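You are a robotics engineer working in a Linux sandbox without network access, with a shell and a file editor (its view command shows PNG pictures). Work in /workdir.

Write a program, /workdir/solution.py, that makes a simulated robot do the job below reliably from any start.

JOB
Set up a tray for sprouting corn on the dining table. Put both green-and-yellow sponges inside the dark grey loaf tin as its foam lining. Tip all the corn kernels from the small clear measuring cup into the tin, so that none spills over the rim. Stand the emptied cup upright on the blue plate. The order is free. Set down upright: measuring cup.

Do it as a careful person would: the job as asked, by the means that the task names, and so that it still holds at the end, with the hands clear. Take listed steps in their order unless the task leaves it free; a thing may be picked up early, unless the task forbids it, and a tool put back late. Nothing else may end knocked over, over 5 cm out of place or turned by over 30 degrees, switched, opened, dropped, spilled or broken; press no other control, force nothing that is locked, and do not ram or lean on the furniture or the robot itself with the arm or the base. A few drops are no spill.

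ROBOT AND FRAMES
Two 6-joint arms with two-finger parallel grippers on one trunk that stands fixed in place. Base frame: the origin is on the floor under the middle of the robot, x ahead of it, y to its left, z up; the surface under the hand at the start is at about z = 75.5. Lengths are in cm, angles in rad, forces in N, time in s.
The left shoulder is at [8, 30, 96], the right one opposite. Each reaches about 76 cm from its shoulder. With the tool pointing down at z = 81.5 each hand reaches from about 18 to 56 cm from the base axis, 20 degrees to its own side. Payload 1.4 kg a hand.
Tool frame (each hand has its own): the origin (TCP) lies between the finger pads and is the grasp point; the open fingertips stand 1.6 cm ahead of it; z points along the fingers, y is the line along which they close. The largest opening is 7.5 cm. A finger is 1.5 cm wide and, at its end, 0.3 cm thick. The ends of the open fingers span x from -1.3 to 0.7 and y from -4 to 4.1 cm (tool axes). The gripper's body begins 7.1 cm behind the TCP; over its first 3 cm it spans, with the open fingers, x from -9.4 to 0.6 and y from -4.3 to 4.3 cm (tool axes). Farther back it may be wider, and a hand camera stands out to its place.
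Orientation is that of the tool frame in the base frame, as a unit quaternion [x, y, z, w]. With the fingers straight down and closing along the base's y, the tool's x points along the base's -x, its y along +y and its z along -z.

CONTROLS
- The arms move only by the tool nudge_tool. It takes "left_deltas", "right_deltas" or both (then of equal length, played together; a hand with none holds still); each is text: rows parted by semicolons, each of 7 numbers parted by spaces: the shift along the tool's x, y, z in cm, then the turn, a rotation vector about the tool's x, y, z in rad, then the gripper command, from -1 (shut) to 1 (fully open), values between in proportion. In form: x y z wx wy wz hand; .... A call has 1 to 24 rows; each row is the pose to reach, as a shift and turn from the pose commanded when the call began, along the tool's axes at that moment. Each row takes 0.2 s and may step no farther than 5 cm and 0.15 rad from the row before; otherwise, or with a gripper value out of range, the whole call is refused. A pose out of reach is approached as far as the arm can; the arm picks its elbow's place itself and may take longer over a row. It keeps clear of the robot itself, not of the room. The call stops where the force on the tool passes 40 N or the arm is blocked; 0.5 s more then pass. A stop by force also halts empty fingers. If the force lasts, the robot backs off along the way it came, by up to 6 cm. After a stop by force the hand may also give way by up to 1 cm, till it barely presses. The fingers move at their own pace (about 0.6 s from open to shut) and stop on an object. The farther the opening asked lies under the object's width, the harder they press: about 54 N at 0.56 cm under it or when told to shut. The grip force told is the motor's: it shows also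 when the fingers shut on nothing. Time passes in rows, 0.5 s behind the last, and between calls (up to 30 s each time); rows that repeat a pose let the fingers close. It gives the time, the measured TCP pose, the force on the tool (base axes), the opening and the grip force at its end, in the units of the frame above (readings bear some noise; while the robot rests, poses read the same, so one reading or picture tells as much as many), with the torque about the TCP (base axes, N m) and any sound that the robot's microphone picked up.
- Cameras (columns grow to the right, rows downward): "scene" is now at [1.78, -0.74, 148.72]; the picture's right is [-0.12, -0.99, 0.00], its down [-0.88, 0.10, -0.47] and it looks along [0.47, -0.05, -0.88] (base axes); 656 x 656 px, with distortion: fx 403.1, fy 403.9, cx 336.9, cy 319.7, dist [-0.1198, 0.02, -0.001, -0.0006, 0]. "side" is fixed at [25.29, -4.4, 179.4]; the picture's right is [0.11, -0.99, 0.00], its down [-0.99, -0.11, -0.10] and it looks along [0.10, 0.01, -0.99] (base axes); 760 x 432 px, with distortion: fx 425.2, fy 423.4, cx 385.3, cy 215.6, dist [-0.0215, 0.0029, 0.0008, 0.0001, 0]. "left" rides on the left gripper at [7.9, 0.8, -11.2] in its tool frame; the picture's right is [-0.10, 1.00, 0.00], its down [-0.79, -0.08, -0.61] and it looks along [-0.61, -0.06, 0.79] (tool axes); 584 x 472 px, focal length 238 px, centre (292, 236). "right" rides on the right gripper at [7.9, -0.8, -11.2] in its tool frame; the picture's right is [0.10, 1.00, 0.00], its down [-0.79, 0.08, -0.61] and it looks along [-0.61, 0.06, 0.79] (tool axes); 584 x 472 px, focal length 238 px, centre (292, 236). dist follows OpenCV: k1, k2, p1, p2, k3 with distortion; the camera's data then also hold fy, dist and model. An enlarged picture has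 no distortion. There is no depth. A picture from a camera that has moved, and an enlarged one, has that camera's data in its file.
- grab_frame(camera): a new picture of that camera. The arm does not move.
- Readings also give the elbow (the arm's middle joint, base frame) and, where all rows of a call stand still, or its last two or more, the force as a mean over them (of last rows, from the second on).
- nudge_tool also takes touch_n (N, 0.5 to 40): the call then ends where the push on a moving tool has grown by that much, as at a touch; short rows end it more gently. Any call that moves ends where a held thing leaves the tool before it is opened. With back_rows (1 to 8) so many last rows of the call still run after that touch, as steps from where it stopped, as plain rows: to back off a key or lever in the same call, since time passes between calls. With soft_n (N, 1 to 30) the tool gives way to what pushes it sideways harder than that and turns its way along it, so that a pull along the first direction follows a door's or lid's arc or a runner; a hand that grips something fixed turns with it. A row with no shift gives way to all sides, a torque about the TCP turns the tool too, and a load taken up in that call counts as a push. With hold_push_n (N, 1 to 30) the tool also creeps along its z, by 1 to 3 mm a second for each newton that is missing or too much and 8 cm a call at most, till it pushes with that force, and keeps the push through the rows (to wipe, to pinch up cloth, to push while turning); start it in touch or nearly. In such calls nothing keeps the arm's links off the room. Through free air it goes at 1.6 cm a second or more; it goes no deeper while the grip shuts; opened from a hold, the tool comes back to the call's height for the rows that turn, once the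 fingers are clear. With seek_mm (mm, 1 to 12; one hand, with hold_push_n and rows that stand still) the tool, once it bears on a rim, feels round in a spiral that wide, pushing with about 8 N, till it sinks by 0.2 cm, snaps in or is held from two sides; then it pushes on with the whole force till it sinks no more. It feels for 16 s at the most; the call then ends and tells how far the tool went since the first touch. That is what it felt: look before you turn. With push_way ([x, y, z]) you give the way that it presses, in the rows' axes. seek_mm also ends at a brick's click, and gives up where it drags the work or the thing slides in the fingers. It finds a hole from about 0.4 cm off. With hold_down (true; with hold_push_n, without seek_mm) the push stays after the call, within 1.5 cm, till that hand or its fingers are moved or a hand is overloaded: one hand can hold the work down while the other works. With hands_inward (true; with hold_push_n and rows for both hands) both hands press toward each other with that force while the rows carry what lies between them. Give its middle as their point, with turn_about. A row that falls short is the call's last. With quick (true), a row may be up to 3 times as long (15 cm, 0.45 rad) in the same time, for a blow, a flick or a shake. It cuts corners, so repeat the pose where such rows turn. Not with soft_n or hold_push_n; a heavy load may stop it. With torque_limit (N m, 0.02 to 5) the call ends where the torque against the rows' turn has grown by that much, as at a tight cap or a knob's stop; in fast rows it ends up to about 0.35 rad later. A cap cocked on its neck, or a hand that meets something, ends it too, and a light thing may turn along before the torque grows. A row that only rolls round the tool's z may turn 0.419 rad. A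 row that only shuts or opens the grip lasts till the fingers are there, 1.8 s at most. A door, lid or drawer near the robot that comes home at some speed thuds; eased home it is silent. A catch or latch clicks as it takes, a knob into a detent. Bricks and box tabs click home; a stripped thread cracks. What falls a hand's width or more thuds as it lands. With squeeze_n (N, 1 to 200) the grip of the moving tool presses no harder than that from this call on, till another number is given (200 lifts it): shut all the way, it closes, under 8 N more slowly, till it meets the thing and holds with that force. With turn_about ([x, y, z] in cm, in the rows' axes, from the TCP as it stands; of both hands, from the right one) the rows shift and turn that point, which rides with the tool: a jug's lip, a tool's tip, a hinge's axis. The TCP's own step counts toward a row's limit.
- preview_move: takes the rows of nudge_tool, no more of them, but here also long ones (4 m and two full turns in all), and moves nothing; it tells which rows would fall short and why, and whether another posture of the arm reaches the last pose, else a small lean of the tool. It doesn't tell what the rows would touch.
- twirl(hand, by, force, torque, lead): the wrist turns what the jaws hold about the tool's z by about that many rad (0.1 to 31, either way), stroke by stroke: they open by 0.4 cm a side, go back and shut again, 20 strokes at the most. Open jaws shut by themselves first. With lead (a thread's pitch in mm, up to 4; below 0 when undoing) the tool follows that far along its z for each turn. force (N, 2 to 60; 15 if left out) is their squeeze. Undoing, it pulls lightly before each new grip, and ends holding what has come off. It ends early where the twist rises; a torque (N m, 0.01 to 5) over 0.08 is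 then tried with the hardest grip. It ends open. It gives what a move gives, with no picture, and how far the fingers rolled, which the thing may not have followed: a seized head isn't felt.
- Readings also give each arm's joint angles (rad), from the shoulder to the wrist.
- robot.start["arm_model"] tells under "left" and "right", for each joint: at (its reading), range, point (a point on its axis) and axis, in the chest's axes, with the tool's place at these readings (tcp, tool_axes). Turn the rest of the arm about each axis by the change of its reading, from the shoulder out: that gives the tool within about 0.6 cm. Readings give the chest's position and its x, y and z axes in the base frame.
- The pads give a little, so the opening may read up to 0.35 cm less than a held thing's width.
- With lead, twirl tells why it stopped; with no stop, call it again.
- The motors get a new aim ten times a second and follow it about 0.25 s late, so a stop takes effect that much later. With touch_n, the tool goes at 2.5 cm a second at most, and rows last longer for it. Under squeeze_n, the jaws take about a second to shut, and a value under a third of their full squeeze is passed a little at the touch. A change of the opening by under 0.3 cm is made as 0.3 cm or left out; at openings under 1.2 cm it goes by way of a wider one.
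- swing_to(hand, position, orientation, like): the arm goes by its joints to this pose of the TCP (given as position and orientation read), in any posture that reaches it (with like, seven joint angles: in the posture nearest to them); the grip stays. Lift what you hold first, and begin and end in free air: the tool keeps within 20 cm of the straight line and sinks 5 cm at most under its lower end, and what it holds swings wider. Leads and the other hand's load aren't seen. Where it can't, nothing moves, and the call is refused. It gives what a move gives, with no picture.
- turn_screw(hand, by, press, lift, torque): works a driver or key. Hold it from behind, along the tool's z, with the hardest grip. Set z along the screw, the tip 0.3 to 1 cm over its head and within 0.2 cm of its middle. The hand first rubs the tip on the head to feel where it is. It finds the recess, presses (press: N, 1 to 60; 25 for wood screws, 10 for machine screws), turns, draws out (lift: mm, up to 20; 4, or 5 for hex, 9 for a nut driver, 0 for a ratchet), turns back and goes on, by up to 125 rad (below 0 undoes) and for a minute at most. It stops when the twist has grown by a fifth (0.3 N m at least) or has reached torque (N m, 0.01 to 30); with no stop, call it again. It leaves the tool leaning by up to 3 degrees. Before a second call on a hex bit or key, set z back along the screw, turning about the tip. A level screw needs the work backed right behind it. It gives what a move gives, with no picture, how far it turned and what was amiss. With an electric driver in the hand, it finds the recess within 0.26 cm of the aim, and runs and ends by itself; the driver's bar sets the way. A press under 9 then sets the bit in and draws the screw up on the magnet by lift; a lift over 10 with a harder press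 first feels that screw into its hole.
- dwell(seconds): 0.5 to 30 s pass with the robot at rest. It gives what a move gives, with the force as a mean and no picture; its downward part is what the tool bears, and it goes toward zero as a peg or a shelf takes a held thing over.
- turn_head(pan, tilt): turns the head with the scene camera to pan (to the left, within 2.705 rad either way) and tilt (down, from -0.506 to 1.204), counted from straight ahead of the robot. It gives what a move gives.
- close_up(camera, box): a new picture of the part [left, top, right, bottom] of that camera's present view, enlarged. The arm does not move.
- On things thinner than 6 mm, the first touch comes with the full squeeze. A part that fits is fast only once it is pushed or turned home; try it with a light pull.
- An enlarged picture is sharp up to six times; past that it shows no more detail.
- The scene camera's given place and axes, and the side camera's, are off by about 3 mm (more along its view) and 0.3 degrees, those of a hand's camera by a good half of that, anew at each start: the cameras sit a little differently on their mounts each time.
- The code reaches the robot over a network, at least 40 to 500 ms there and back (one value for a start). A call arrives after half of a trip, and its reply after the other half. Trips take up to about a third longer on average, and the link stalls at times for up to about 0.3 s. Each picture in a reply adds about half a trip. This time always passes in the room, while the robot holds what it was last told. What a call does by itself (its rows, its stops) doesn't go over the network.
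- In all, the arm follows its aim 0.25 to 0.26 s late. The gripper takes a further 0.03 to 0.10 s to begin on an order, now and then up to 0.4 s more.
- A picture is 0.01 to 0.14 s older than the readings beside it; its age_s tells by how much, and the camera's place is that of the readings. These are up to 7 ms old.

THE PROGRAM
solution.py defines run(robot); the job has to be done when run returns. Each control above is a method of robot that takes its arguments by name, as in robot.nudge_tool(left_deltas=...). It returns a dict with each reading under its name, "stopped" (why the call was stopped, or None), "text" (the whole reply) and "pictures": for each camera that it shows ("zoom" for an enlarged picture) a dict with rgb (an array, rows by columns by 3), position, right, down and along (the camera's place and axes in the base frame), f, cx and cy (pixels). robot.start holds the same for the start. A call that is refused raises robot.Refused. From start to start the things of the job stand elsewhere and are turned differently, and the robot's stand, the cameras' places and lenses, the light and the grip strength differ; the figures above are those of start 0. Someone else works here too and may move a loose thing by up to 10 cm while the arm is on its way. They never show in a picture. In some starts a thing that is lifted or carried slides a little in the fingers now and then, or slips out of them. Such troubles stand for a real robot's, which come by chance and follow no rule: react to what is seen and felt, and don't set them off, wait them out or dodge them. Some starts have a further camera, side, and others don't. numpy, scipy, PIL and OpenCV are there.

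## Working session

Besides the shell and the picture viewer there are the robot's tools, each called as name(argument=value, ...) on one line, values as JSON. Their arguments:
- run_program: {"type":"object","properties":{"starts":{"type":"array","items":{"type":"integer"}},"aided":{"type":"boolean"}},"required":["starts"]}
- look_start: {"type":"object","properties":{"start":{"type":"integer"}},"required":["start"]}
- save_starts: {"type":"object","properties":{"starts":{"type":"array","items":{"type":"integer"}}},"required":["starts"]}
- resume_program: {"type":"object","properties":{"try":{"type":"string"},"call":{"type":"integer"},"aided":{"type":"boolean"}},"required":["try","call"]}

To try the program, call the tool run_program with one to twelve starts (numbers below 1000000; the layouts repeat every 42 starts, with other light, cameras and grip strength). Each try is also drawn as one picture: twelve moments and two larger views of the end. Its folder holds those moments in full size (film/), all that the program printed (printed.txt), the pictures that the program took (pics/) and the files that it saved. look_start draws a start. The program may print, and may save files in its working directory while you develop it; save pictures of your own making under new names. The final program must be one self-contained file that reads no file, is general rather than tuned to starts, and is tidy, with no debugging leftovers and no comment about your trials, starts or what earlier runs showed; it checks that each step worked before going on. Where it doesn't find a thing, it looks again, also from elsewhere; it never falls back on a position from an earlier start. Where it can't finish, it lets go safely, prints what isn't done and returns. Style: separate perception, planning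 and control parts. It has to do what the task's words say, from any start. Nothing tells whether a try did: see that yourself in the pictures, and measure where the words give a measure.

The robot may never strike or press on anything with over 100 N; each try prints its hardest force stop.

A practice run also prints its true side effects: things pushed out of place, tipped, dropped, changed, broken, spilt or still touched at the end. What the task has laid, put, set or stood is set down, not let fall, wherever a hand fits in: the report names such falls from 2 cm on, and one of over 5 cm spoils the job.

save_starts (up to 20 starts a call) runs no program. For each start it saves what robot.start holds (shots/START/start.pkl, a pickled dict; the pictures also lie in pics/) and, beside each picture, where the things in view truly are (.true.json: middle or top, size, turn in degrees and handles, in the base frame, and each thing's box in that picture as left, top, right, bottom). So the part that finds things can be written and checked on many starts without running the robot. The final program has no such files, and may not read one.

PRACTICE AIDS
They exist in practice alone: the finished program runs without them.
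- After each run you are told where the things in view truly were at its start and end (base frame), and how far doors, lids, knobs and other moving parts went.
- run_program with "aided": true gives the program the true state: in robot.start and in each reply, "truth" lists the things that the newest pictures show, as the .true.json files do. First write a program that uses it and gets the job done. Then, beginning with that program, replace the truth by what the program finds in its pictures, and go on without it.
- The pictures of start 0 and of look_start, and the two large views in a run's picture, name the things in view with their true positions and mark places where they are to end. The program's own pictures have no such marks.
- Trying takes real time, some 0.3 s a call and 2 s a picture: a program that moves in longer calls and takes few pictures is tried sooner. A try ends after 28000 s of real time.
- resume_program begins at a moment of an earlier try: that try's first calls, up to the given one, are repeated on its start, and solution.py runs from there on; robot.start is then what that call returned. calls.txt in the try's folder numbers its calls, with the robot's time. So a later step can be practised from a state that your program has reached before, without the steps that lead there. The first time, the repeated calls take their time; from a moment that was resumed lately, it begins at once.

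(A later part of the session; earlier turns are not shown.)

```bash
cd /workdir/dev; cat s2_see.py
```

```text
# ======================================================================================
# Perception
# ======================================================================================

def rounded_outline(half, radius, z):
    """Points round a level rectangle with rounded corners."""
    points = []
    for k, corner in enumerate(((1, 1), (-1, 1), (-1, -1), (1, -1))):
        centre = np.r_[np.multiply(corner, np.subtract(half[:2], radius)), z]
        points.append(centre + radius * heading((k + np.linspace(0, 1, 5)) * np.pi / 2))
    sides = [np.linspace(arc[-1], after[0], 12)[1:-1] for arc, after in zip(points, points[1:] + points[:1])]
    return np.concatenate(points + sides)


def circle(radius, z):
    return radius * heading(np.arange(40) * np.pi / 20) + z * UP


def solid(*outlines):
    return np.concatenate(outlines)


def block(xs, ys, zs):
    return np.stack(grid(xs, ys, zs), -1).astype(float)


def grown(mask, cells):
    """A mask grown by so many cells, or shrunk where that is below zero."""
    disc = cv2.getStructuringElement(cv2.MORPH_ELLIPSE, (2 * abs(cells) + 1,) * 2)
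    return (cv2.dilate if cells > 0 else cv2.erode)(mask.astype(np.uint8), disc).astype(bool)


def patches(mask, least):
    """The connected parts of a mask that have at least so many cells."""
    labels, count = ndimage.label(mask)
    return [labels == k for k in range(1, count + 1) if (labels == k).sum() >= least]


def filled(mask):
    """The convex hull of a mask."""
    hull = np.zeros(mask.shape, np.uint8)
    if mask.any():
        cv2.fillConvexPoly(hull, cv2.convexHull(np.argwhere(mask)[:, ::-1].astype(np.int32)), 1)
    return hull.astype(bool)


SPONGE_PAD = solid(rounded_outline(SPONGE - 0.05, 0.8, 1.1), rounded_outline(SPONGE - 0.15, 0.8, SPONGE[2]))
SPONGE_BODY = solid(SPONGE_PAD, rounded_outline(SPONGE, 0.8, 0.9), rounded_outline(SPONGE, 0.8, -1.3),
                    rounded_outline(SPONGE - 0.25, 0.8, -SPONGE[2]))
TIN_OPENING = rounded_outline(TIN_MOUTH, 1.3, TIN_HEIGHT)
TIN_BODY = solid(rounded_outline(TIN_RIM - 0.1, 2.0, TIN_HEIGHT - 0.1), rounded_outline(TIN_RIM - 0.05, 2.0, TIN_HEIGHT - 0.45),
                 rounded_outline(TIN_BED + 0.1, 1.4, 0.1))
CUP_BODY = solid(circle(CUP_MOUTH - 0.1, CUP_HEIGHT), circle(CUP_FOOT, 0.0))
PLATE_BODY = solid(circle(PLATE_RADIUS, PLATE_HEIGHT - 0.1), circle(PLATE_RADIUS - 0.1, PLATE_HEIGHT - 0.4),
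                   circle(PLATE_WELL + 0.7, 0.0))

# A thing's look: convex solids in its own frame, each with the colour cue that steps up at its outline.
SPONGE_LOOKS = [((SPONGE_PAD * [1, 1, up], "green"), (SPONGE_BODY * [1, 1, up], "foam")) for up in (1, -1)]
TIN_LOOK = ((TIN_BODY, "grey"),)
CUP_LOOK = ((CUP_BODY, "grey"),)
NEAR_CUP_LOOK = ((CUP_BODY, "any"),)
HELD_CUP_LOOK = NEAR_CUP_LOOK + ((circle(CUP_MOUTH - 0.1, CUP_HEIGHT), "any"), (circle(CUP_FOOT - 0.15, 0.3), "any"))
PLATE_LOOK = ((PLATE_BODY, "cool"),)
NEAR_PLATE_LOOK = ((PLATE_BODY, "cool"),)

SCATTER = np.random.default_rng(0).normal(size=(2000, 6)) * [1.3, 1.3, 0.8, 0.5, 0.5, 1.0]
PLAN = np.stack(np.meshgrid(np.arange(10.0, 111.0), np.arange(-85.0, 86.0), [TABLE], indexing="ij"), -1)[:, :, 0]


class View:
    """A picture without lens distortion and colour cast, with its camera's place and its colour cues."""

    def __init__(self, picture, gains=(1.0, 1.0, 1.0)):
        self.frame = Pose(np.asarray(picture["position"], float),
                          np.stack([picture["right"], picture["down"], picture["along"]], 1).astype(float))
        self.focal = np.array([picture["f"], picture.get("fy") or picture["f"]], float)
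        self.centre = np.array([picture["cx"], picture["cy"]], float) - 0.5
        rgb = np.asarray(picture["rgb"], np.uint8)
        if picture.get("dist") is not None:
            lens = np.array([[self.focal[0], 0, self.centre[0]], [0, self.focal[1], self.centre[1]], [0, 0, 1]])
            rgb = cv2.undistort(rgb, lens, np.asarray(picture["dist"], float))
        self.rgb = (cv2.GaussianBlur(rgb.astype(np.float32), (0, 0), 0.8) + 3.0) * np.float32(gains)
        self.shape = rgb.shape[:2]
        self.hidden = np.zeros(self.shape, bool)
        r, g, b = np.moveaxis(np.log(self.rgb), -1, 0)
        self.light, self.red, self.blue, self.foam = (r + g + b) / 3, r - g, b - r, 2 * g - r - b
        self.cues = {"green": np.clip((g - np.maximum(r, b) + 0.05) / 0.3, 0, 1),
                     "foam": np.clip((self.foam - 0.05) / 0.45, 0, 1),
                     "cool": self.blue / 0.6,
                     "grey": -np.abs(self.blue - 0.1) / 0.5,
                     "any": np.stack([self.light / 0.6, self.blue / 0.5, self.foam / 0.5], -1)}

    def gains_for(self, grey_points):
        """Colour gains that make the given points grey."""
        colours = self.sample(self.rgb, grey_points[self.sees(grey_points)])
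        return 1.0 / np.median(colours / colours.mean(-1, keepdims=True), 0) if len(colours) else np.ones(3)

    def hide_gripper(self, tool, opening):
        """Mark the pixels of a hand camera that its own hand covers."""
        parts = [block([-9.4, 0.7], [-4.8, 4.8], [-8.6, -5.8]), block([-4.4, -1.4], [-3.0, 3.0], [-12.0, -8.0])]
        for side in (-1, 1):
            parts.append(solid(block([-1.0, 0.6], side * (opening / 2 + np.array([0.0, 0.3])), [1.7]),
                               block([-9.4, 0.6], side * (opening / 2 + np.array([0.2, 2.7])), [-7.0, -4.5])))
        self.hidden |= grown(np.logical_or.reduce([self.silhouette(tool.outer(part)) for part in parts]), 3)

    def hide_spheres(self, centres, radii):
        mask = np.zeros(self.shape, np.uint8)
        for pixel, depth, radius in zip(self.project(centres), self.depth(centres), radii):
            if depth > 2 * radius:
                cv2.circle(mask, tuple(int(u) for u in pixel), int(radius * self.focal[0] / depth), 1, -1)
        self.hidden |= mask.astype(bool)

    def project(self, points):
        local = self.frame.inner(points)
        return local[..., :2] / np.maximum(local[..., 2:], 0.5) * self.focal + self.centre

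    def depth(self, points):
        return self.frame.inner(points)[..., 2]

    def sees(self, points):
        pixels = self.project(points)
        return ((pixels >= 0) & (pixels <= np.array(self.shape[::-1]) - 1)).all(-1) & (self.depth(points) > 1.0)

    @staticmethod
    def at_pixels(image, pixels, outside=np.nan):
        flat = pixels.reshape(-1, 2).astype(np.float32)
        padded = np.resize(flat, (len(flat) // 512 + 1, 512, 2))
        values = cv2.remap(image.astype(np.float32, copy=False), padded, None, cv2.INTER_LINEAR,
                           borderMode=cv2.BORDER_CONSTANT, borderValue=(outside,) * 3)
        return values.reshape((-1,) + image.shape[2:])[:len(flat)].reshape(pixels.shape[:-1] + image.shape[2:])

    def sample(self, image, points):
        return self.at_pixels(image, self.project(points), 0.0)

    def lifted(self, pose, height):
        """A pose moved toward the camera, so that it lies higher but shows in the same place."""
        ray = self.frame.at - pose.at
        return pose.moved(height * ray / ray[2])

    def from_above(self, mask, height):
        """The cells of the table's plan whose point at this height lies in a mask."""
        return self.sample(mask & ~self.hidden, PLAN + height * UP) > 0.5

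    def silhouette(self, points):
        mask = np.zeros(self.shape, np.uint8)
        points = points[self.depth(points) > 0.5]
        if len(points):
            cv2.fillConvexPoly(mask, cv2.convexHull((self.project(points) * 8).astype(np.int32)), 1, shift=3)
        return mask.astype(bool)

    def outline(self, pose, model, count=80):
        """Points of a convex model along its outline in the picture, and their outward pixel normals."""
        model = model[self.depth(pose.outer(model)) > 1.0]
        if len(model) < 3:
            return np.zeros((0, 3)), np.zeros((0, 2))
        pixels = self.project(pose.outer(model))
        ring = cv2.convexHull(pixels.astype(np.float32), returnPoints=False)[:, 0]
        ring = np.r_[ring, ring[0]]
        run = np.r_[0, np.cumsum(np.linalg.norm(np.diff(model[ring], axis=0), axis=1))]
        stops = (np.arange(count) + 0.5) / count * run[-1]
        points = np.stack([np.interp(stops, run, values) for values in model[ring].T], -1)
        edges = np.diff(pixels[ring], axis=0)[np.searchsorted(run, stops) - 1]
        return points, unit(edges[:, ::-1] * [1, -1])


@dataclass
class Fit:
    pose: Pose
    support: float = 0.0      # the share of the outline in sight that the picture bears out
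    in_sight: float = 0.0     # the share of the outline that is in sight

    @property
    def quality(self):
        return self.support * np.sqrt(self.in_sight)


class Fitter:
    """Fits a thing's outlines to a view. Its six values are a shift and a turn about the origin of `frame`."""

    def __init__(self, view, look, hidden=False):
        self.view = view
        shown = np.where(view.hidden | hidden, np.nan, 1.0).astype(np.float32)[..., None]
        self.parts = [(model, shown * np.atleast_3d(view.cues[cue])) for model, cue in look]

    def step(self, cue, pixels, offsets):
        """How much a cue rises from outside to inside; of several channels, how much they change."""
        change = self.view.at_pixels(cue, pixels - offsets) - self.view.at_pixels(cue, pixels + offsets)
        return change[..., 0] if change.shape[-1] == 1 else np.tanh(1.3 * np.linalg.norm(change, axis=-1))

    def contrast(self, poses, around, width):
        """How well each pose's outlines, taken as they are at the pose `around`, part inside from outside."""
        total = np.zeros(len(poses))
        for model, cue in self.parts:
            points, normals = self.view.outline(around, model, 40)
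            offsets = normals * (width * self.view.focal[0] / self.view.depth(around.outer(points)))[:, None]
            steps = self.step(cue, self.view.project(poses.outer(points)), offsets)
            total += np.nan_to_num(np.clip(steps, -0.5, 1.0), nan=0.3).sum(-1)
        return total / (40 * len(self.parts))

    def edges(self, pose, reach):
        """Outline points in sight, their normals, the edge pixels found within `reach` cm, and the edges' strength."""
        found = []
        for model, cue in self.parts:
            points, normals = self.view.outline(pose, model)
            pixels = self.view.project(pose.outer(points))
            spans = np.maximum(reach * self.view.focal[0] / self.view.depth(pose.outer(points)), 2.5)
            shares = np.linspace(-1, 1, 25)
            probes = pixels[:, None] + (spans[:, None] * shares)[..., None] * normals[:, None]
            steps = sum(self.step(cue, probes, offset * normals[:, None]) for offset in (1.0, 2.5)) / 2
            best = (np.nan_to_num(steps) * (1 - 0.3 * shares ** 2)).argmax(1)
            rows = np.flatnonzero(np.isfinite(steps[:, 8:17]).all(1))
            found.append((points[rows], normals[rows], probes[rows, best[rows]], np.nan_to_num(steps[rows, best[rows]])))
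        return [np.concatenate(values) for values in zip(*found)]

    def refine(self, place, values):
        """From the given values on, draw the outlines onto the edges near them. `place` turns values into poses."""
        for reach in (0.7, 0.45, 0.3, 0.3):
            points, normals, pixels, strength = self.edges(place(values), reach)
            if len(points) < 6:
                return Fit(place(values)), values
            noise = np.hypot(1.0, 0.07 * self.view.focal[0] / self.view.depth(place(values).outer(points)))
            for _ in range(3):
                poses = place(values + 0.01 * np.r_[np.zeros((1, 6)), np.eye(6)])
                misses = ((self.view.project(poses.outer(points)) - pixels) * normals).sum(-1) / noise
                slopes = (misses[1:] - misses[0]) / 0.01
                weights = 0.15 * np.clip(strength / 0.4, 0, 1) ** 2 / (1 + (misses[0] * 0.2 / reach) ** 2) ** 2
                values = values - np.linalg.solve((slopes * weights) @ slopes.T + np.eye(6), slopes @ (weights * misses[0]) + values)
        support = ((strength > 0.2) & (np.abs(misses[0]) < 1.5)).mean()
        return Fit(place(values), support, len(points) / (80 * len(self.parts))), values

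    def fit(self, guess, spread, frame=None, starts=1):
        """The best pose near a guess; `spread` tells how far each of the six values is likely to be off."""
        frame = Pose(guess.at) if frame is None else frame

        def place(values):
            change = values * spread
            return frame @ Pose(change[..., :3], Rotation.from_rotvec(change[..., 3:]).as_matrix()) @ frame.inv() @ guess

        def scores(tried, around, width):
            return self.contrast(place(tried), place(around), width) - 0.008 * (tried ** 2).sum(1)

        scatter = SCATTER * (np.asarray(spread) > 0)
        coarse, fits = scores(scatter, np.zeros(6), 0.7), []
        for _ in range(starts):
            values = scatter[coarse.argmax()]
            coarse[np.linalg.norm(scatter - values, axis=1) < 1.3] = -np.inf
            nearby = values + 0.3 * scatter[:500]
            fits.append(self.refine(place, nearby[scores(nearby, values, 0.3).argmax()]))
        fits.append(self.refine(place, np.zeros(6)))
        return max(fits, key=lambda item: item[0].support * item[0].in_sight ** 0.25 - 0.01 * item[1] @ item[1])[0]

    def search(self, cells, stances, spread=(0.6, 0.6, 0, 0, 0, 0.1), frame=None):
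        """Fits to each patch of plan cells, best first. `stances` are the thing's poses over a cell."""
        fits = []
        for patch in patches(cells, 4):
            spots = PLAN[patch]
            scores = np.array([self.contrast(stance.moved(spots), stance.moved(spots.mean(0)), 0.9) for stance in stances])
            k, spot = np.unravel_index(scores.argmax(), scores.shape)
            if scores[k, spot] > 0.35:
                fits.append(self.fit(stances[k].moved(spots[spot]), spread, frame))
        return sorted(fits, key=lambda fit: -fit.quality)


def turned(count, period, height=0.0, roll=0.0):
    return [Pose(height * UP, rot(Z, yaw) @ rot(X, roll)) for yaw in np.arange(count) * period / count]


def best_fit(fits, least):
    return max((fit for fit in fits if fit.quality > least), key=lambda fit: fit.quality, default=None)


def core(cells):
    """The middle part of the wide patches among plan cells, whatever lies within them."""
    return grown(ndimage.binary_fill_holes(cells), -3)


def find_plate(view):
    cells = core(view.from_above(view.blue > 0.25, PLATE_HEIGHT))
    fit = best_fit(Fitter(view, PLATE_LOOK).search(cells, turned(1, np.pi)), 0.6)
    return fit and fit.pose


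def find_tin(view):
    cells = core(view.from_above((view.blue > -0.5) & (view.blue < 0.35) | (view.foam > 0.5), TIN_HEIGHT - 1.0))
    fit = best_fit(Fitter(view, TIN_LOOK).search(cells, turned(24, np.pi)), 0.68)
    return fit and fit.pose


def tin_walls(view, tin):
    """Pixels where the tin's rim or outside may hide a sponge."""
    walls = view.silhouette(tin.outer(TIN_BODY)) & ~grown(view.silhouette(tin.outer(TIN_OPENING)), -1)
    return walls & (view.foam < 0.3)


def find_sponges(view, tin):
    """The sponges in sight, lying flat or on a long edge. Their poses do not tell on which face the pad is."""
    hidden = np.zeros(view.shape, bool) if tin is None else tin_walls(view, tin)
    stances = turned(12, np.pi, SPONGE[2]) + turned(12, np.pi, SPONGE[1], np.pi / 2)
    sponges = []
    for _ in range(2):
        cells = grown(view.from_above((view.foam > 0.55) & (view.red < 0.25) & ~hidden, SPONGE[2] + 0.5), 2)
        fitters = [Fitter(view, look, hidden) for look in SPONGE_LOOKS]
        fit = best_fit([fit for fitter in fitters for fit in fitter.search(cells, stances)], 0.4)
        if fit is None:
            break
        if tin is not None and World(tin).in_tin(fit.pose):
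            guess = view.lifted(fit.pose, TIN_FLOOR + 0.2)
            fit = best_fit([fitter.fit(guess, [0.6, 0.6, 0.3, 0.1, 0.1, 0.1]) for fitter in fitters], -1.0)
        sponges.append(fit.pose)
        hidden |= view.silhouette(fit.pose.outer(SPONGE_BODY))
    return tuple(sponges)


def cup_candidates(view, tin, plate):
    """Poses of things that look like the upright cup, on the table or on the plate, best first."""
    hidden = np.zeros(view.shape, bool) if tin is None else view.silhouette(tin.outer(TIN_BODY))
    cells = view.from_above((view.cues["grey"] > -1.2) & (view.foam < 0.45) & ~grown(hidden, 2), CUP_HEIGHT / 2)
    fits = Fitter(view, CUP_LOOK).search(grown(grown(cells, -1), 1), turned(1, np.pi))
    cups = [fit.pose for fit in fits if fit.quality > 0.55]
    return [view.lifted(cup, PLATE_FLOOR) if plate is not None and World(plate=plate).on_plate(cup) else cup for cup in cups]


def corn_area(view, cup):
    """How many square cm of corn show in the cup on the blue plate."""
    inside = view.silhouette(cup.outer(solid(circle(CUP_FOOT, 0.2), circle(CUP_FOOT, 2.5))))
    return (inside & (view.blue < -0.15)).sum() * (view.depth(cup.at) / view.focal[0]) ** 2


def find_top(view, things):
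    """The plan cells of the table's top: all that lies between the things and the smooth wood round them."""
    slope = np.hypot(*np.gradient(cv2.GaussianBlur(view.light, (0, 0), 1.2)))
    rough, light = view.sample(cv2.blur(slope, (5, 5)), PLAN), view.sample(view.light, PLAN)
    near = grown(things, 8) & ~grown(things, 3)
    wood = view.from_above(view.blue < -0.5, 0.0) & (np.abs(light - np.median(light[near])) < 0.5)
    wood &= rough < 2.5 * np.quantile(rough[near], 0.3)
    parts = [patch for patch in patches(grown(wood, -1), 30) if (patch & near).any() or patch.sum() > 250]
    return filled(np.logical_or.reduce([things] + [grown(patch, 2) for patch in parts]))


def find_clutter(view, known, top):
    """How high other things stand on each plan cell: a pale wooden stand, and what is narrow and not brown."""
    plain = np.median(view.sample(view.light, PLAN[top]))
    wood = (view.light > plain + 0.7) & (view.foam > 0.0) & (view.blue < -0.3) & (view.red < 0.4) & ~known
    heights = np.zeros(top.shape)
    stands = patches(grown(grown(view.from_above(wood, STAND_HEIGHT) & grown(top, -3), -3), 3), 200)
    if stands:
        centre, radius = cv2.minEnclosingCircle(PLAN[max(stands, key=np.sum)][:, :2].astype(np.float32))
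        heights[np.linalg.norm(PLAN[..., :2] - centre, axis=-1) < radius] = STAND_HEIGHT
    cloth = grown(grown((view.red > 0.6) & (view.light > plain + 0.6), -1), 6)
    unknown = known | cloth | view.hidden | ~view.silhouette(PLAN[grown(top, -3) & ~grown(top, -5)])
    width = int(9.0 * view.focal[0] / np.median(view.depth(PLAN[top])))
    odd = cv2.morphologyEx(np.where(unknown, 2.0, view.blue), cv2.MORPH_TOPHAT, np.ones((width, width))) > 0.25
    odd &= (view.blue > -0.75) & (view.foam < 0.08)
    if heights.any():
        stand = view.silhouette(PLAN[grown(heights > 0, -1)] + STAND_HEIGHT * UP)
        odd |= stand & ((view.light < plain + 0.5) | (view.blue > np.median(view.blue[stand]) + 0.25))
    odd = np.logical_or.reduce([odd & ~unknown] + [filled(patch) for patch in patches(grown(grown(odd & ~unknown, -1), 3), 80)])
    levels = heights[..., None] + np.arange(0.5, 10.0)
    tall = np.cumprod(view.sample(odd, PLAN[:, :, None] + levels[..., None] * UP) > 0.5, -1).sum(-1)
    return np.minimum(heights + np.where(tall > 3, tall, 0), 10.0)


def map_table(view, world):
    """The world with its fields of the table's top and of the clutter on it."""
    bodies = [(world.tin, TIN_BODY), (world.plate, PLATE_BODY), (world.cup, CUP_BODY)] + [(s, SPONGE_BODY) for s in world.sponges]
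    known = grown(np.logical_or.reduce([view.silhouette(pose.outer(body)) for pose, body in bodies if pose is not None]), 3)
    top = find_top(view, world.things_distance(PLAN + UP) < 1.0)
    solids = find_clutter(view, known, top)[..., None] > np.arange(20.0)
    solids[0, 0, 0] = True
    return replace(world, top=Field(ndimage.distance_transform_edt(top), PLAN[0, 0, :2]),
                   clutter=Field(ndimage.distance_transform_edt(~solids) - 0.3, PLAN[0, 0]))


@dataclass
class Sighting:
    """A thing as a hand camera shows it. The hand is not quite where it is read, so the thing seems shifted and tilted."""
    known: Pose
    seen: Pose
    tool: Pose

    @property
    def tilt(self):
        return Rotation.from_rotvec(np.cross(UP, self.seen.axes @ self.known.axes.T @ UP)).as_matrix()

    @property
    def upright(self):
        """The thing's pose without the seeming tilt."""
        return Pose(self.tool.at + (self.seen.at - self.tool.at) @ self.tilt, self.tilt.T @ self.seen.axes)

    @property
    def moved(self):
        turn = Rotation.from_matrix(self.upright.axes @ self.known.axes.T).magnitude()
        return np.linalg.norm((self.upright.at - self.known.at)[:2]) > 4.0 or turn > deg(18)

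    def corrected(self, tools):
        """The readings at which the hand truly has the poses that were planned for the known thing."""
        goals = self.upright @ self.known.inv() @ tools
        return Pose(goals.at, self.tilt @ goals.axes)


class Eyes:
    """Takes the pictures: surveys with the head camera, and looks from close by with the hand cameras."""
    HAND_ERROR = np.array([1.4, 1.4, 0.8, 0.05, 0.05, 0.1])
    ROUND = np.array([1, 1, 1, 1, 1, 0])
    SPONGE_SLIP = np.array([0.7, 0.0, 0.5, 0.0, 0.1, 0.0])
    CUP_SLIP = np.array([0.6, 0.15, 0.6, 0.03, 0.1, 0.03])

    def __init__(self, robot, arms):
        self.robot, self.arms = robot, arms
        self.head = robot.start["head pan, tilt"]
        greys = {"scene": block(np.arange(4, 14), np.arange(-18, 19, 2), [BOARD[0][2] + BOARD[1][2]])}
        greys.update({arm.side: arm.tool.outer(block([0.5], np.arange(-2, 2.1, 0.25), np.arange(-8.4, -6.7, 0.2))) for arm in arms})
        self.gains = {camera: View(self.grab(camera)).gains_for(points) for camera, points in greys.items()}

    def grab(self, camera):
        return self.robot.grab_frame(camera=camera)["pictures"][camera]

    def head_view(self, picture=None):
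        view = View(picture or self.grab("scene"), self.gains["scene"])
        view.hidden |= view.silhouette(block(*np.stack([BOARD[0] - BOARD[1], BOARD[0] + BOARD[1]], -1)))
        for arm in self.arms:
            view.hide_spheres(*arm.chain.body(arm.q, arm.opening))
        return view

    def close_view(self, view, point, size=210):
        corner = np.clip(view.project(point) - size / 2, 0, np.array(view.shape[::-1]) - size).astype(int)
        reply = self.robot.close_up(camera="scene", box=[*corner.tolist(), *(corner + size).tolist()])
        return self.head_view(reply["pictures"]["zoom"])

    def hand_view(self, arm):
        view = View(self.grab(arm.side), self.gains[arm.side])
        view.hide_gripper(arm.tool, arm.opening)
        return view

    # ---- from afar ----

    def add_missing(self, world, view):
        """The world with the things that it lacks and a head view shows."""
        tin, plate, cup, corn = world.tin or find_tin(view), world.plate or find_plate(view), world.cup, world.corn
        for candidate in cup_candidates(view, tin, plate)[:3] if cup is None else ():
            close = self.close_view(view, candidate.at + CUP_HEIGHT / 2 * UP)
            fit = Fitter(close, CUP_LOOK).fit(candidate, [0.3, 0.3, 0, 0, 0, 0])
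            if fit.quality > (0.5 if plate and World(plate=plate).on_plate(fit.pose) else 0.72):
                cup, corn = fit.pose, corn_area(close, fit.pose) > 0.1
                break
        sponges = max(world.sponges, find_sponges(view, tin), key=len)
        return replace(world, tin=tin, plate=plate, cup=cup, corn=corn, sponges=sponges)

    def survey(self):
        """All things on the table. Where some are not found, the head looks from other angles too."""
        view = self.head_view()
        world = self.add_missing(World(), view)
        pan, tilt = self.head
        if world.missing():
            for turn, nod in ((0.4, -0.3), (-0.4, -0.3)):
                if world.missing():
                    self.robot.turn_head(pan=pan + turn, tilt=tilt + nod)
                    world = self.add_missing(world, self.head_view())
            self.robot.turn_head(pan=pan, tilt=tilt)
        return map_table(view, world) if world.tin is not None else world

    def sponges_round(self, arm, tin):
        """The sponges in a hand camera's sight, placed by their position relative to the tin."""
        view = self.hand_view(arm)
        fit = Fitter(view, TIN_LOOK).fit(tin, self.HAND_ERROR, Pose(arm.tool.at))
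        if fit.support < 0.5:
            return ()
        view.frame = tin @ fit.pose.inv() @ view.frame
        return find_sponges(view, tin)

    # ---- from close by ----

    def sight(self, arm, looks, known, last, spread):
        """A sighting of a thing near where it is known or was last seen to be, or None."""
        view = self.hand_view(arm)
        guess, spread = (known, spread) if last is None else (last.upright, spread * [0.5, 0.5, 0.7, 1, 1, 0.6])
        fit = best_fit([Fitter(view, look).fit(guess, spread, Pose(arm.tool.at), 5) for look in looks], 0.3)
        return Sighting(known, fit.pose, arm.tool) if fit and fit.support > 0.55 else None

    def sponge(self, arm, known, last=None):
        return self.sight(arm, SPONGE_LOOKS, known, last, self.HAND_ERROR)

    def cup(self, arm, known, last=None):
        return self.sight(arm, [NEAR_CUP_LOOK], known, last, self.HAND_ERROR * self.ROUND)

    def past_load(self, arm, load, look, known, turns, spread):
        """A sighting of a large thing past the points of what the hand holds, also where it has been moved; or None."""
        view = self.hand_view(arm)
        fitter = Fitter(view, look, grown(view.silhouette(arm.tool.outer(load)), 8))
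        cells = np.linalg.norm(PLAN - known.at, axis=-1) < 13.0
        stances = [Pose(np.zeros(3), rot(Z, known.yaw + turn)) for turn in turns]
        near = fitter.fit(known, spread, Pose(arm.tool.at), 5)
        far = [fit for fit in fitter.search(cells, stances, spread, Pose(arm.tool.at)) if fit.support > near.support + 0.1]
        fit = best_fit(far or [near], 0.25)
        return Sighting(known, fit.pose, arm.tool) if fit and fit.support > 0.5 else None

    def tin(self, arm, load, known):
        return self.past_load(arm, load, TIN_LOOK, known, deg(np.arange(-42, 43, 6)), self.HAND_ERROR)

    def plate(self, arm, load, known):
        return self.past_load(arm, load, NEAR_PLATE_LOOK, known, [0.0], self.HAND_ERROR * self.ROUND)

    def held_sponge(self, arm, held):
        """The pose in the hand of a held sponge, or None. Only the strip between the fingers keeps its shape."""
        view = self.hand_view(arm)
        aside = ~view.silhouette((arm.tool @ held).outer(block([-7, 8], [-1.3, 1.3], [-4, 3])))
        fits = [Fitter(view, look, aside).fit(arm.tool @ held, self.SPONGE_SLIP, arm.tool, 3) for look in SPONGE_LOOKS]
        fit = best_fit(fits, 0.2)
        return fit and arm.tool.inv() @ fit.pose

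    def held_cup(self, arm, held):
        """The pose in the hand of the held cup, or None."""
        fit = best_fit([Fitter(self.hand_view(arm), HELD_CUP_LOOK).fit(arm.tool @ held, self.CUP_SLIP, arm.tool, 8)], 0.4)
        return fit and arm.tool.inv() @ fit.pose
```

```bash
cd /workdir/dev; cat s3_plan.py
```

```text
# ======================================================================================
# Planning
# ======================================================================================

LEAST_ROOM = 0.04
GRIP_PITCHES = deg([-30, -15, 0, 10, 20, 25, 30, 35, 40, 45, 50])
GRIP_OFFSETS = np.array([-3.0, -2.0, 0.0, 2.0])   # of the TCP along a sponge
GRIP_DEPTH = 2.0                                  # of the fingertips under a sponge's top
DRAG_DEPTH = 1.8                                  # of a fingertip that drags a sponge
DRAG_SKID, DRAG_LAG = 0.7, 0.9                    # how far that fingertip skids outward, and lags behind
EASY_GRIP = 2.0                                   # a cost that no slide is worth lowering
HOVER = 6.5
RELEASE_OPENING = 7.0
CUP_GRIP_HEIGHT = 5.3
CUP_PITCHES = deg([-42, 57, -47, 62, -37])        # below zero, the camera looks into the cup
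POUR_TILTS = deg([0, 10, 20, 30, 40, 50, 60, 70, 80, 90, 100, 110, 119, 127])
CARRY_HEIGHT = TABLE + TIN_HEIGHT + 2.5           # of a carried cup's foot
REST = np.array([-0.6, -0.5, 0.0, 1.3, 0.9, np.pi / 2, 0.0])    # folded upright, out of the head camera's way
TUCK = np.array([0.0, -0.1, 0.0, 1.75, 1.4, np.pi / 2, 0.0])   # drawn in, on the way up from the start


def shortfall(value, wanted):
    return np.clip(1.0 - value / wanted, 0.0, None) ** 2


@dataclass
class Slide:
    """A fingertip's way with a sponge: two tool poses that lead to it, then those in touch."""
    tools: Pose
    from_above: bool
    end: Pose


class Planner:
    """Finds hand poses and paths for one arm. Costs run from 0 (easy) up; inf is impossible."""

    def __init__(self, chain):
        self.chain = chain

    def distance(self, place):
        return np.linalg.norm((place - self.chain.root)[:2])

    def measure(self, world, tools, hull):
        """Joint room and clearance of a stack of tool poses."""
        q, room = self.chain.joints(tools)
        links, radii = self.chain.arm_hull(q)
        centres = np.concatenate([tools.outer(hull[:, :3]), links], -2)
        return room, world.gap(centres, np.r_[hull[:, 3], radii])

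    def rate(self, world, paths, hull, least=0.3, wanted=1.2, least_room=LEAST_ROOM):
        """Cost of each of N short paths, given as tool poses (N, K)."""
        room = self.chain.joints(paths)[1].min(-1)
        cost = np.full(len(room), np.inf)
        good = np.flatnonzero(room > least_room)
        if len(good):
            gap = self.measure(world, paths[good], hull)[1].min(-1)
            cost[good] = np.where(gap > least, 2.0 * shortfall(room[good], 0.3) + 4.0 * shortfall(gap, wanted), np.inf)
        return cost

    def entry(self, tools, rise=HOVER):
        """The way down to each tool pose, as poses (N, K) from the bottom up."""
        return Pose.stack([tools.moved(h * UP) for h in (0.0, 1.5, 3.5, rise)], 1)

    # ---- sponges ----

    @staticmethod
    def sponge_grips(sponges, flip, pitch, offset, lean):
        """Tool poses that take flat sponges across their width."""
        azimuth = sponges.yaw + flip
        axes = tool_axes(azimuth, pitch, lean)
        tips = np.array([(x, y, 1.6) for x in (-1.0, 0.6) for y in (-3.9, 3.9)])
        drop = -(tips @ inverse(axes))[..., 2].min(-1)
        rise = SPONGE[2] - GRIP_DEPTH - 2.0 * np.abs(lean) + drop
        return Pose(sponges.at + heading(azimuth) * offset[..., None] + rise[..., None] * UP, axes)

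    def holds(self):
        """A sponge's pose in the tool frame for each grip pitch and offset."""
        pitch, offset = grid(GRIP_PITCHES, GRIP_OFFSETS)
        return self.sponge_grips(Pose(np.zeros(3)), 0 * pitch, pitch, offset, 0 * pitch).inv()

    def best_grip(self, world, sponge, hold_costs):
        """The best grip on a sponge in a world without it, given what each hold will cost afterwards: cost, tool pose."""
        pitches, offsets = grid(GRIP_PITCHES, GRIP_OFFSETS)
        hold, flip, lean = grid(np.flatnonzero(np.isfinite(hold_costs)), [0.0, np.pi], deg([0, -5, 5, -10, 10]))
        if not len(hold):
            return np.inf, None
        tools = self.sponge_grips(sponge, flip, pitches[hold], offsets[hold], lean)
        cost = self.rate(world, self.entry(tools), hand_hull(OPENING), least=0.5)
        cost += hold_costs[hold] + (lean / deg(7)) ** 2 + (offsets[hold] / 4) ** 2 + 0.3 * pitches[hold] ** 2
        best = cost.argmin()
        return cost[best], tools[best]

    def set_downs(self, world, spot, holds):
        """For each hold, the best way to lay the sponge at a spot (a pose on its floor): costs, tool poses."""
        hold, flip, tilt, lean = grid(np.arange(len(holds)), [0.0, np.pi], deg([0, -8, 8, -16]), deg([0, -6, 6]))
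        axes = rot(Z, spot.yaw + flip) @ rot(X, lean) @ rot(Y, -tilt)
        height = np.abs(axes[:, 2, :]) @ SPONGE
        resting = Pose(spot.at + height[:, None] * UP, axes) @ holds[hold].inv()
        base = 1.2 * (height - SPONGE[2]) + (lean / deg(10)) ** 2
        costs, tools = np.full(len(holds), np.inf), [None] * len(holds)
        for fall in (0.0, 0.7, 1.4, 2.4):
            prior = base + 1.2 * fall + 2.0 * np.maximum(fall + height - SPONGE[2] - 1.5, 0)
            tried = np.flatnonzero(prior < costs[hold])
            poses = resting[tried].moved(fall * UP)
            cost = prior[tried] + self.rate(world, self.entry(poses, HOVER - fall), hand_hull(RELEASE_OPENING), 0.1, 1.0)
            for k in np.flatnonzero(np.isfinite(cost)):
                if cost[k] < costs[hold[tried[k]]]:
                    costs[hold[tried[k]]], tools[hold[tried[k]]] = cost[k], poses[k]
        return costs, tools

    def grip_trouble(self, world, sponges, hold_costs):
        """How far each of N sponge poses is from an easy grip; smooth also where none is possible."""
        pitches, offsets = grid(GRIP_PITCHES, GRIP_OFFSETS)
        usable = np.flatnonzero(np.isfinite(hold_costs) & (offsets <= 0))
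        usable = usable[np.argsort(hold_costs[usable] - 0.5 * pitches[usable])][:10]
        n, hold, flip, lean = grid(np.arange(len(sponges)), usable, [0.0, np.pi], deg([0, -5, 5]))
        tools = self.sponge_grips(sponges[n], flip, pitches[hold], offsets[hold], lean)
        room = np.minimum(self.chain.joints(tools)[1], self.chain.joints(tools.moved(HOVER * UP))[1])
        cost = 5.0 * np.maximum(0.4 - room, 0) + hold_costs[hold] - hold_costs[usable].min() + (lean / deg(7)) ** 2
        cost = cost.reshape(len(sponges), -1)
        few = np.argsort(cost, 1)[:, :8] + cost.shape[1] * np.arange(len(sponges))[:, None]
        gap = self.measure(world, tools[few], hand_hull(OPENING))[1]
        return (cost.ravel()[few] + 2.5 * np.maximum(1.1 - gap, 0)).min(1)

    @staticmethod
    def slides(sponge):
        """Ways to move a sponge with one fingertip: its poses on the way, the fingertip's places on it, their normal.

        Pressed on the top, it follows without turning, and stays flat while enough of it lies ahead of
        the finger. Pushed low on a side, it turns about a fixed centre. One on its edge is tipped over.
        """
        shares = np.linspace(0, 1, 5)
        if on_edge(sponge):
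            for side in (-1, 1):
                path = sponge.moved(5.0 * side * shares[:, None] * sponge.axes[:, 2])
                yield path, np.array([[x, 2.0, -side * SPONGE[2]] for x in (-1.5, 0.0, 1.5)]), side * UP
            return
        on_top = block(np.linspace(-2.4, 2.4, 7), [-1.1, -0.55, 0.0, 0.55, 1.1], [SPONGE[2]])
        for way in np.arange(24) * np.pi / 12:
            ahead = on_top + 3.2 * heading(way)
            steady = on_top[(np.abs(ahead[:, :2]) < SPONGE[:2]).all(1) & (np.abs(on_top @ heading(way + np.pi / 2)) < 1.7)]
            for length in (4.0, 7.0, 10.0):
                yield sponge @ Pose(shares[:, None] * length * heading(way), rot(Z, 0 * shares)), steady, None
        for axis, side, end, slant in itertools.product((0, 1), (-1, 1), (-1, 1), deg([-25, 0, 25])):
            contact, normal = np.array([0.0, 0.0, -0.2]), np.zeros(3)
            contact[axis], contact[1 - axis], normal[axis] = side * SPONGE[axis], end * (SPONGE[1 - axis] - 1.4), -side
            force = rot(Z, slant) @ normal
            curvature = np.cross(contact, force)[2] / 4.2 ** 2
            if abs(curvature) < 0.05:
                continue
            pivot = np.cross(UP, force) / curvature
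            for angle in deg([20, 35, 50, 65]):
                turned = rot(Z, shares * angle * np.sign(curvature))
                if angle / abs(curvature) < 8.0:
                    yield sponge @ Pose(pivot - turned @ pivot, turned), contact[None], normal

    def finger_path(self, world, sponge_path, contacts, normal):
        """The best tool path for a slide: cost and poses, from beside or above the sponge to the end."""
        bearing = np.arctan2(*(sponge_path.at[0] - self.chain.root)[1::-1])
        k, swing, pitch, roll = grid(np.arange(len(contacts)), deg([-20, -5, 5, 20]), deg([20, 35, 50, 62, 70]),
                                     deg([0, -60, 60, -85, 85, -105, 105]))
        axes = tool_axes(bearing + swing, pitch) @ rot(Z, roll)
        tips = np.swapaxes(sponge_path.outer(contacts), 0, 1)[k]
        if normal is None:
            tips = tips - DRAG_SKID * heading(bearing + swing)[:, None]
            tips[:, -1] += DRAG_LAG * unit(tips[:, -1] - tips[:, 0])
        first = tips[:, :1] + (1.5 * UP if normal is None else -2.0 * sponge_path.axes[0] @ normal)
        tips = np.concatenate([first + 4.5 * UP, first, tips], 1)
        paths = Pose(tips - (axes @ FINGERTIP)[:, None], np.repeat(axes[:, None], tips.shape[1], 1))
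        cost = self.rate(world, paths, hand_hull(0.0), least=0.6, wanted=1.5, least_room=0.02)
        cost += 0.5 * pitch ** 2
        good = np.flatnonzero(np.isfinite(cost))
        if normal is None:
            way = unit(sponge_path.inv().axes[0] @ (sponge_path.at[-1] - sponge_path.at[0]))
            ahead = (SPONGE[:2] - np.abs(contacts[:, :2] + 3.2 * way[:2])).min(1)
            inside = (SPONGE[:2] - np.abs(contacts[:, :2])).min(1)
            cost += (2.5 * shortfall(ahead, 1.2) + 3.0 * shortfall(inside, 3.2) + 0.3 * np.cross(contacts, way)[:, 2] ** 2)[k]
        if len(good):
            hull = hand_hull(0.0)
            spheres = paths[good].outer(hull[:, :3])
            states = sponge_path[[0, 0, 0, 1, 2, 3, 4]]
            gaps = box_distance((spheres - states.at[:, None]) @ states.axes, SPONGE) - hull[:, 3]
            body = hull[:, 2] < -1.0
            clear = np.minimum(gaps[:, :2].min((1, 2)), gaps[:, 2:, body].min((1, 2)))
            cost[good] += np.where(clear > 0.3, 3.0 * shortfall(clear, 1.0), np.inf)
        best = cost.argmin()
        return cost[best], paths[best]

    def slide_options(self, world, sponge, hold_costs):
        """The slides that keep a sponge clear of things and of the table's edge: effort, trouble left, way, end pose."""
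        hull, ways, efforts = sponge_hull(), [], []
        for path, contacts, normal in self.slides(sponge):
            gaps = (world.things_distance(path.outer(hull[:, :3])) - hull[:, 3]).min(1)
            inward = world.top(path.at)
            if len(contacts) and gaps[1:].min() > min(0.8, gaps[0] - 0.1) and inward[1:].min() >= min(7.0, inward[0]):
                ways.append((path, contacts, normal))
                efforts.append(0.5 + 0.03 * np.linalg.norm(path.at[-1] - path.at[0]) + shortfall(gaps[-1], 2.5))
        ends = [levelled(path[-1], TABLE + SPONGE[2]) for path, _, _ in ways]
        return zip(efforts, self.grip_trouble(world, Pose.stack(ends), hold_costs), ways, ends) if ways else ()

    def best_slide(self, world, sponge, hold_costs, limit):
        """Best-first search for slides that lead to an easy grip; the world is without the sponge.

        Tells the first slide toward the cheapest grip found, if that costs less than `limit`, else None.
        """
        def alike(a, b):
            return np.linalg.norm(a.at - b.at) < 2.5 and abs(wrap(a.yaw - b.yaw, np.pi)) < deg(15)

        def branch(pose, spent, first):
            visited.append(pose)
            for effort, trouble, way, end in self.slide_options(world, pose, hold_costs):
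                heapq.heappush(queue, (spent + effort + trouble, next(order), spent + effort, way, end, first))

        queue, visited, order, best = [], [], itertools.count(), None
        branch(sponge, 0.0, None)
        while queue and len(visited) < 14 and limit > hold_costs.min() + EASY_GRIP:
            estimate, _, spent, way, end, first = heapq.heappop(queue)
            if any(alike(end, pose) for pose in visited):
                continue
            if way is not None:
                cost, tools = self.finger_path(world, *way)
                if np.isfinite(cost):
                    first = first or Slide(tools, way[2] is None, end)
                    heapq.heappush(queue, (estimate + 0.5 * cost, next(order), spent + 0.5 * cost, None, end, first))
                continue
            cost = self.best_grip(world, end, hold_costs)[0]
            if cost < limit:
                best, limit = first, cost
            branch(end, spent, first)
        return best

    # ---- cup ----

    @staticmethod
    def cup_grip(pitch):
        """The tool in the frame of the held cup."""
        return Pose(np.array([-0.3 * np.sign(pitch), 0.0, CUP_GRIP_HEIGHT]), tool_axes(0.0, pitch))

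    @staticmethod
    def laden_hull(grip):
        return np.concatenate([hand_hull(2 * CUP_MOUTH), carried(cup_hull(), grip.inv())])

    def cup_stands(self, world, place, grip):
        """The hand at a standing cup from all sides: costs, and the cup's poses turned with the hand."""
        azimuth = np.arange(48) * np.pi / 24
        cups = Pose.flat(*(np.full(len(azimuth), value) for value in place), azimuth)
        paths = self.entry(cups @ grip, CARRY_HEIGHT - place[2])
        return self.rate(replace(world, cup=None), paths, hand_hull(OPENING), least=0.5, wanted=2.0), cups

    def carry(self, world, start, end, grip):
        """Poses of the upright cup from one place to another, round the shoulder, or None."""
        ends = np.stack([start.at, end.at]) - self.chain.root
        radius, bearing = np.hypot(ends[:, 0], ends[:, 1]), np.arctan2(ends[:, 1], ends[:, 0])
        hull = self.laden_hull(grip)
        share = np.linspace(0, 1, 16)
        short = wrap(end.yaw - start.yaw)
        for turn, rise in itertools.product((short, short - 2 * np.pi * np.sign(short)), (0.0, 3.0, 7.0)):
            at = heading(np.interp(share, [0, 1], bearing)) * np.interp(share, [0, 1], radius)[:, None]
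            at[:, 2] = np.interp(share, [0, 1], ends[:, 2]) + rise * np.minimum(1, 5 * np.minimum(share, 1 - share))
            cups = Pose(at + self.chain.root, rot(Z, start.yaw + share * turn))
            room, gap = self.measure(replace(world, cup=None), cups @ grip, hull)
            if room.min() > LEAST_ROOM / 2 and gap.min() > min(1.5, gap[0] - 0.2, gap[-1] - 0.2):
                return cups
        return None

    def pours(self, world, grip):
        """Ways to tip the cup over the tin with its lip low, best first: cost and the cup's poses.

        The lip lies on the side of the cup that is turned away from the hand, clear of the fingers.
        """
        world = replace(world, cup=None)
        camera_up = grip.axes[0, 2] < 0
        sides = np.pi + deg([0, -30, 30, -60, 60]) if camera_up else deg([0, -20, 20, -40, 40])
        way, drift, side, along, back = grid(np.arange(24) * np.pi / 12, deg([0, -35, 35, -70, 70]), sides,
                                             np.arange(-6.0, 7.0, 3.0), [0.0, 7.0])
        ways = way[:, None] + drift[:, None] * (POUR_TILTS - deg(90)) / POUR_TILTS[-1]
        axes = rot(Z, ways) @ rot(Y, POUR_TILTS) @ rot(Z, -side)[:, None]
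        stream = heading(way - world.tin.yaw)
        lips = world.tin.outer(np.stack([along, -1.5 * stream[:, 1], 0 * along], -1))
        inward = unit((self.chain.root - lips) * [1, 1, 0]) * back[:, None]
        lips = lips[:, None] + inward[:, None] * np.clip(1 - POUR_TILTS / deg(40), 0, 1)[:, None]
        lowest = np.interp(POUR_TILTS, deg([0, 30, 80, 130]),
                           [CARRY_HEIGHT - TABLE + CUP_HEIGHT, 14.5, TIN_HEIGHT, TIN_HEIGHT + 0.5])
        lip = CUP_MOUTH * heading(side) + CUP_HEIGHT * UP
        cups = Pose(lips + lowest[:, None] * UP - apply(axes, lip[:, None]), axes)
        room = self.chain.joints(cups[:, 1::2].moved(UP) @ grip)[1].min(1)
        ahead = TIN_MOUTH[0] - np.abs(along + 4.0 * stream[:, 0])
        prior = (3.0 * shortfall(room, 0.3) + 1.0 * stream[:, 1] ** 2 + 4.0 * shortfall(ahead, 9.0)
                 + 4.0 * shortfall(TIN_MOUTH[0] - np.abs(along), 8.0) + 0.3 * drift ** 2 + 0.1 * back)
        order = [k for k in np.argsort(prior) if room[k] > LEAST_ROOM][:200]
        cups, hull = cups[order], self.laden_hull(grip)
        rise, tight = np.zeros(cups.at.shape[:2]), np.ones(cups.at.shape[:2], bool)
        for _ in range(10):
            tight[tight] = self.measure(world, cups[tight].moved(rise[tight][:, None] * UP) @ grip, hull)[1] < 1.5
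            rise += 0.8 * tight
        steps = np.abs(np.subtract.outer(*2 * [np.arange(len(POUR_TILTS))]))
        rise = (rise[:, None, :] - 1.5 * steps).max(-1)
        cups = cups.moved(rise[..., None] * UP)
        cost = prior[order] + 0.7 * rise[:, POUR_TILTS > deg(65)].mean(1)
        cost[tight.any(1) | (self.chain.joints(cups @ grip)[1].min(1) < LEAST_ROOM)] = np.inf
        return [(cost[k], cups[k]) for k in np.argsort(cost) if np.isfinite(cost[k])]

    def best_stand(self, world, stands, other, grip):
        """Of the cup's stands, the best one that a carry links with the upright pose `other`: cost, pose."""
        costs, cups = stands
        costs = costs + 0.3 * np.abs(wrap(cups.yaw - other.yaw))
        for k in np.argsort(costs)[:min(10, np.isfinite(costs).sum())]:
            if self.carry(world, cups[k].moved((CARRY_HEIGHT - cups.at[k, 2]) * UP), other, grip) is not None:
                return costs[k], cups[k]
        return np.inf, None

    def best_pour(self, world, cup, grip):
        """For the carried cup, the way to the tin and its poses while it is tipped, or None."""
        for _, cups in self.pours(world, grip)[:25]:
            way = self.carry(world, cup, cups[0], grip)
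            if way is not None:
                return way, cups
        return None

    def to_plate(self, world, cup, grip):
        """For the carried cup, the way to above the plate and its pose on it, or None."""
        stand = self.best_stand(world, self.cup_stands(world, world.plate.at + PLATE_FLOOR * UP, grip), cup, grip)[1]
        way = stand and self.carry(world, cup, levelled(stand, CARRY_HEIGHT), grip)
        return way and (way, stand)

    def best_cup_plan(self, world):
        """How to take the cup so that it can be poured and stood on the plate: cost, grip, cup pose."""
        best = (np.inf, None, None)
        for pitch in CUP_PITCHES:
            grip = self.cup_grip(pitch)
            takes = self.cup_stands(world, world.cup.at, grip)
            leaves = self.cup_stands(world, world.plate.at + PLATE_FLOOR * UP, grip)
            if np.isinf(takes[0].min() + leaves[0].min()):
                continue
            seen = set()
            for cost, cups in self.pours(world, grip):
                key = round(float(cups.yaw[0]) / 0.5)
                if cost + takes[0].min() + leaves[0].min() >= best[0]:
                    break
                if key not in seen:
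                    seen.add(key)
                    taking, cup = self.best_stand(world, takes, cups[0], grip)
                    total = cost + taking + self.best_stand(world, leaves, cups[0], grip)[0]
                    best = min(best, (total, grip, cup), key=lambda plan: plan[0])
        return best

    # ---- free moves ----

    def raised(self, tool, height):
        """Two poses on the way up: straight at first, then leaning back as far as the arm's length asks."""
        inward = unit((self.chain.root - tool.at) * [1, 1, 0])
        tops = tool.moved(height * UP + np.arange(6.0)[:, None] * inward)
        room = np.minimum(self.chain.joints(tops)[1], 2 * LEAST_ROOM)
        return Pose.chain([tool.moved(min(height, HOVER) * UP), tops[int(room.argmax())]])

    def lookout(self, world):
        """A tool pose from which the hand camera looks down on the tin and what is round it, or None."""
        pitch, back = grid(deg([-30, -15, 0, 15]), [-8.0, -4.0, 0.0, 5.0, 10.0, 15.0])
        bearing = np.arctan2(*(world.tin.at - self.chain.root)[1::-1])
        tools = Pose(world.tin.at + 20.0 * UP - back[:, None] * heading(bearing), tool_axes(bearing, pitch))
        cost = self.rate(world, tools[:, None], hand_hull(OPENING), least=2.0) + 0.1 * back + pitch
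        return tools[cost.argmin()] if np.isfinite(cost.min()) else None

    def route(self, world, start, goal, hull):
        """Joint angles on a clear way from one posture to another: as low as is safe, else by the rest posture."""
        def lifted(q, share):
            return q + share * (REST - q) * [0, 1, 0, 1, 1, 0, 0]

        high = min(np.abs((q - REST)[[1, 3, 4]]).max() for q in (start, goal)) < 0.15
        best, widest = None, -np.inf
        for share in (0.8,) if high else (0.0, 0.15, 0.3, 0.5, 0.8):
            corners = [start, lifted(start, share), lifted(goal, share), goal]
            path = np.concatenate([np.linspace(a, b, 12)[1:] for a, b in zip(corners, corners[1:])])
            tools = self.chain.tool(np.r_[[start], path])
            gap = self.measure(world, tools, hull)[1]
            margin = gap.min() - min(3.0, gap[0] - 0.2, gap[-1] - 0.2)
            if margin > widest:
                best, widest = path, margin
            if margin >= 0:
                break
        return best


def tin_spots(world, inside):
    """Where a further sponge can lie flat in the tin: (cost, pose on the floor), lengthwise or across."""
    free = [(-TIN_BED[0], TIN_BED[0])]
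    for sponge in inside:
        along = world.tin.inner(sponge.outer(sponge_hull()[:, :3]))[:, 0]
        low, high = along.min() - 0.6, along.max() + 0.6
        free = [part for a, b in free for part in ((a, min(b, low)), (max(a, high), b))]
    spots = []
    for a, b in free:
        for half, yaw, bed, needed, margins in ((SPONGE[0], 0.0, 0.0, 0.3, [0.6]), (SPONGE[1], np.pi / 2, 0.4, 1.4, [1.6, 3.0])):
            slack = b - a - 2 * half
            if slack < needed:
                continue
            margins = [min(m, slack / 2) for m in (margins + [slack / 2, 2.0] if inside else margins)]
            for along in sorted({round(u, 1) for m in margins for u in (a + half + m, b - half - m)}):
                tight = min(along - half - a, b - along - half) if inside else 1.0
                spots.append((2.0 * bed + 1.5 * shortfall(tight, 1.3), world.tin @ Pose.flat(along, 0.0, TIN_FLOOR + bed, yaw)))
    return spots


def lining_costs(planners, world):
    """The spots for the next sponge, their own costs, and for each arm what each hold will cost at each spot.

    The world is without that sponge. A spot's own cost also counts how well it leaves room for the other one.
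    """
    waiting = [s for s in world.sponges if not world.in_tin(s)]
    own, spots = zip(*tin_spots(world, [s for s in world.sponges if world.in_tin(s)]))
    own = np.array(own)
    costs = {side: np.array([p.set_downs(world, spot, p.holds())[0] for spot in spots]) for side, p in planners.items()}
    if waiting:
        reach = {side: p.distance(waiting[0].at) for side, p in planners.items()}
        second = own + np.min([costs[side].min(1) for side in planners if reach[side] <= max(min(reach.values()), 58.0)], 0)
        along = np.array([world.tin.inner(spot.at)[0] for spot in spots])
        half = np.array([np.abs(world.tin.axes[:, 0] @ spot.axes) @ SPONGE for spot in spots])
        fits = np.abs(along[:, None] - along) > half[:, None] + half + 0.3
        own = own + np.where(fits, np.minimum(second, 20.0), 30.0).min(1)
    return spots, own, costs


def sponge_plan(planners, world, sponge, slide_toll):
    """The arm that is to handle a sponge next, and its grip pose, or a slide if that gains more than the toll, or None."""
    rest = world.without(sponge)
    _, own, costs = lining_costs(planners, rest)
    holds = {side: (own[:, None] + cost).min(0) for side, cost in costs.items()}
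    grips = {side: p.best_grip(rest, sponge, holds[side]) for side, p in planners.items()}
    side = min(grips, key=lambda name: grips[name][0])
    cost, grip = (np.inf, None) if on_edge(sponge) else grips[side]
    for other in sorted(planners, key=lambda name: planners[name].distance(sponge.at)):
        limit = cost - slide_toll
        if limit > holds[other].min() + EASY_GRIP:
            slide = planners[other].best_slide(rest, sponge, holds[other], limit)
            if slide is not None:
                return other, slide
    return side, grip if np.isfinite(cost) else None


def lining_pose(planners, side, world, held):
    """The tool pose at which an arm best lets go of the sponge that it holds, or None."""
    spots, own, _ = lining_costs(planners, world)
    options = [planners[side].set_downs(world, spot, held[None]) for spot in spots]
    return options[np.argmin(own + [costs[0] for costs, _ in options])][1][0]
```

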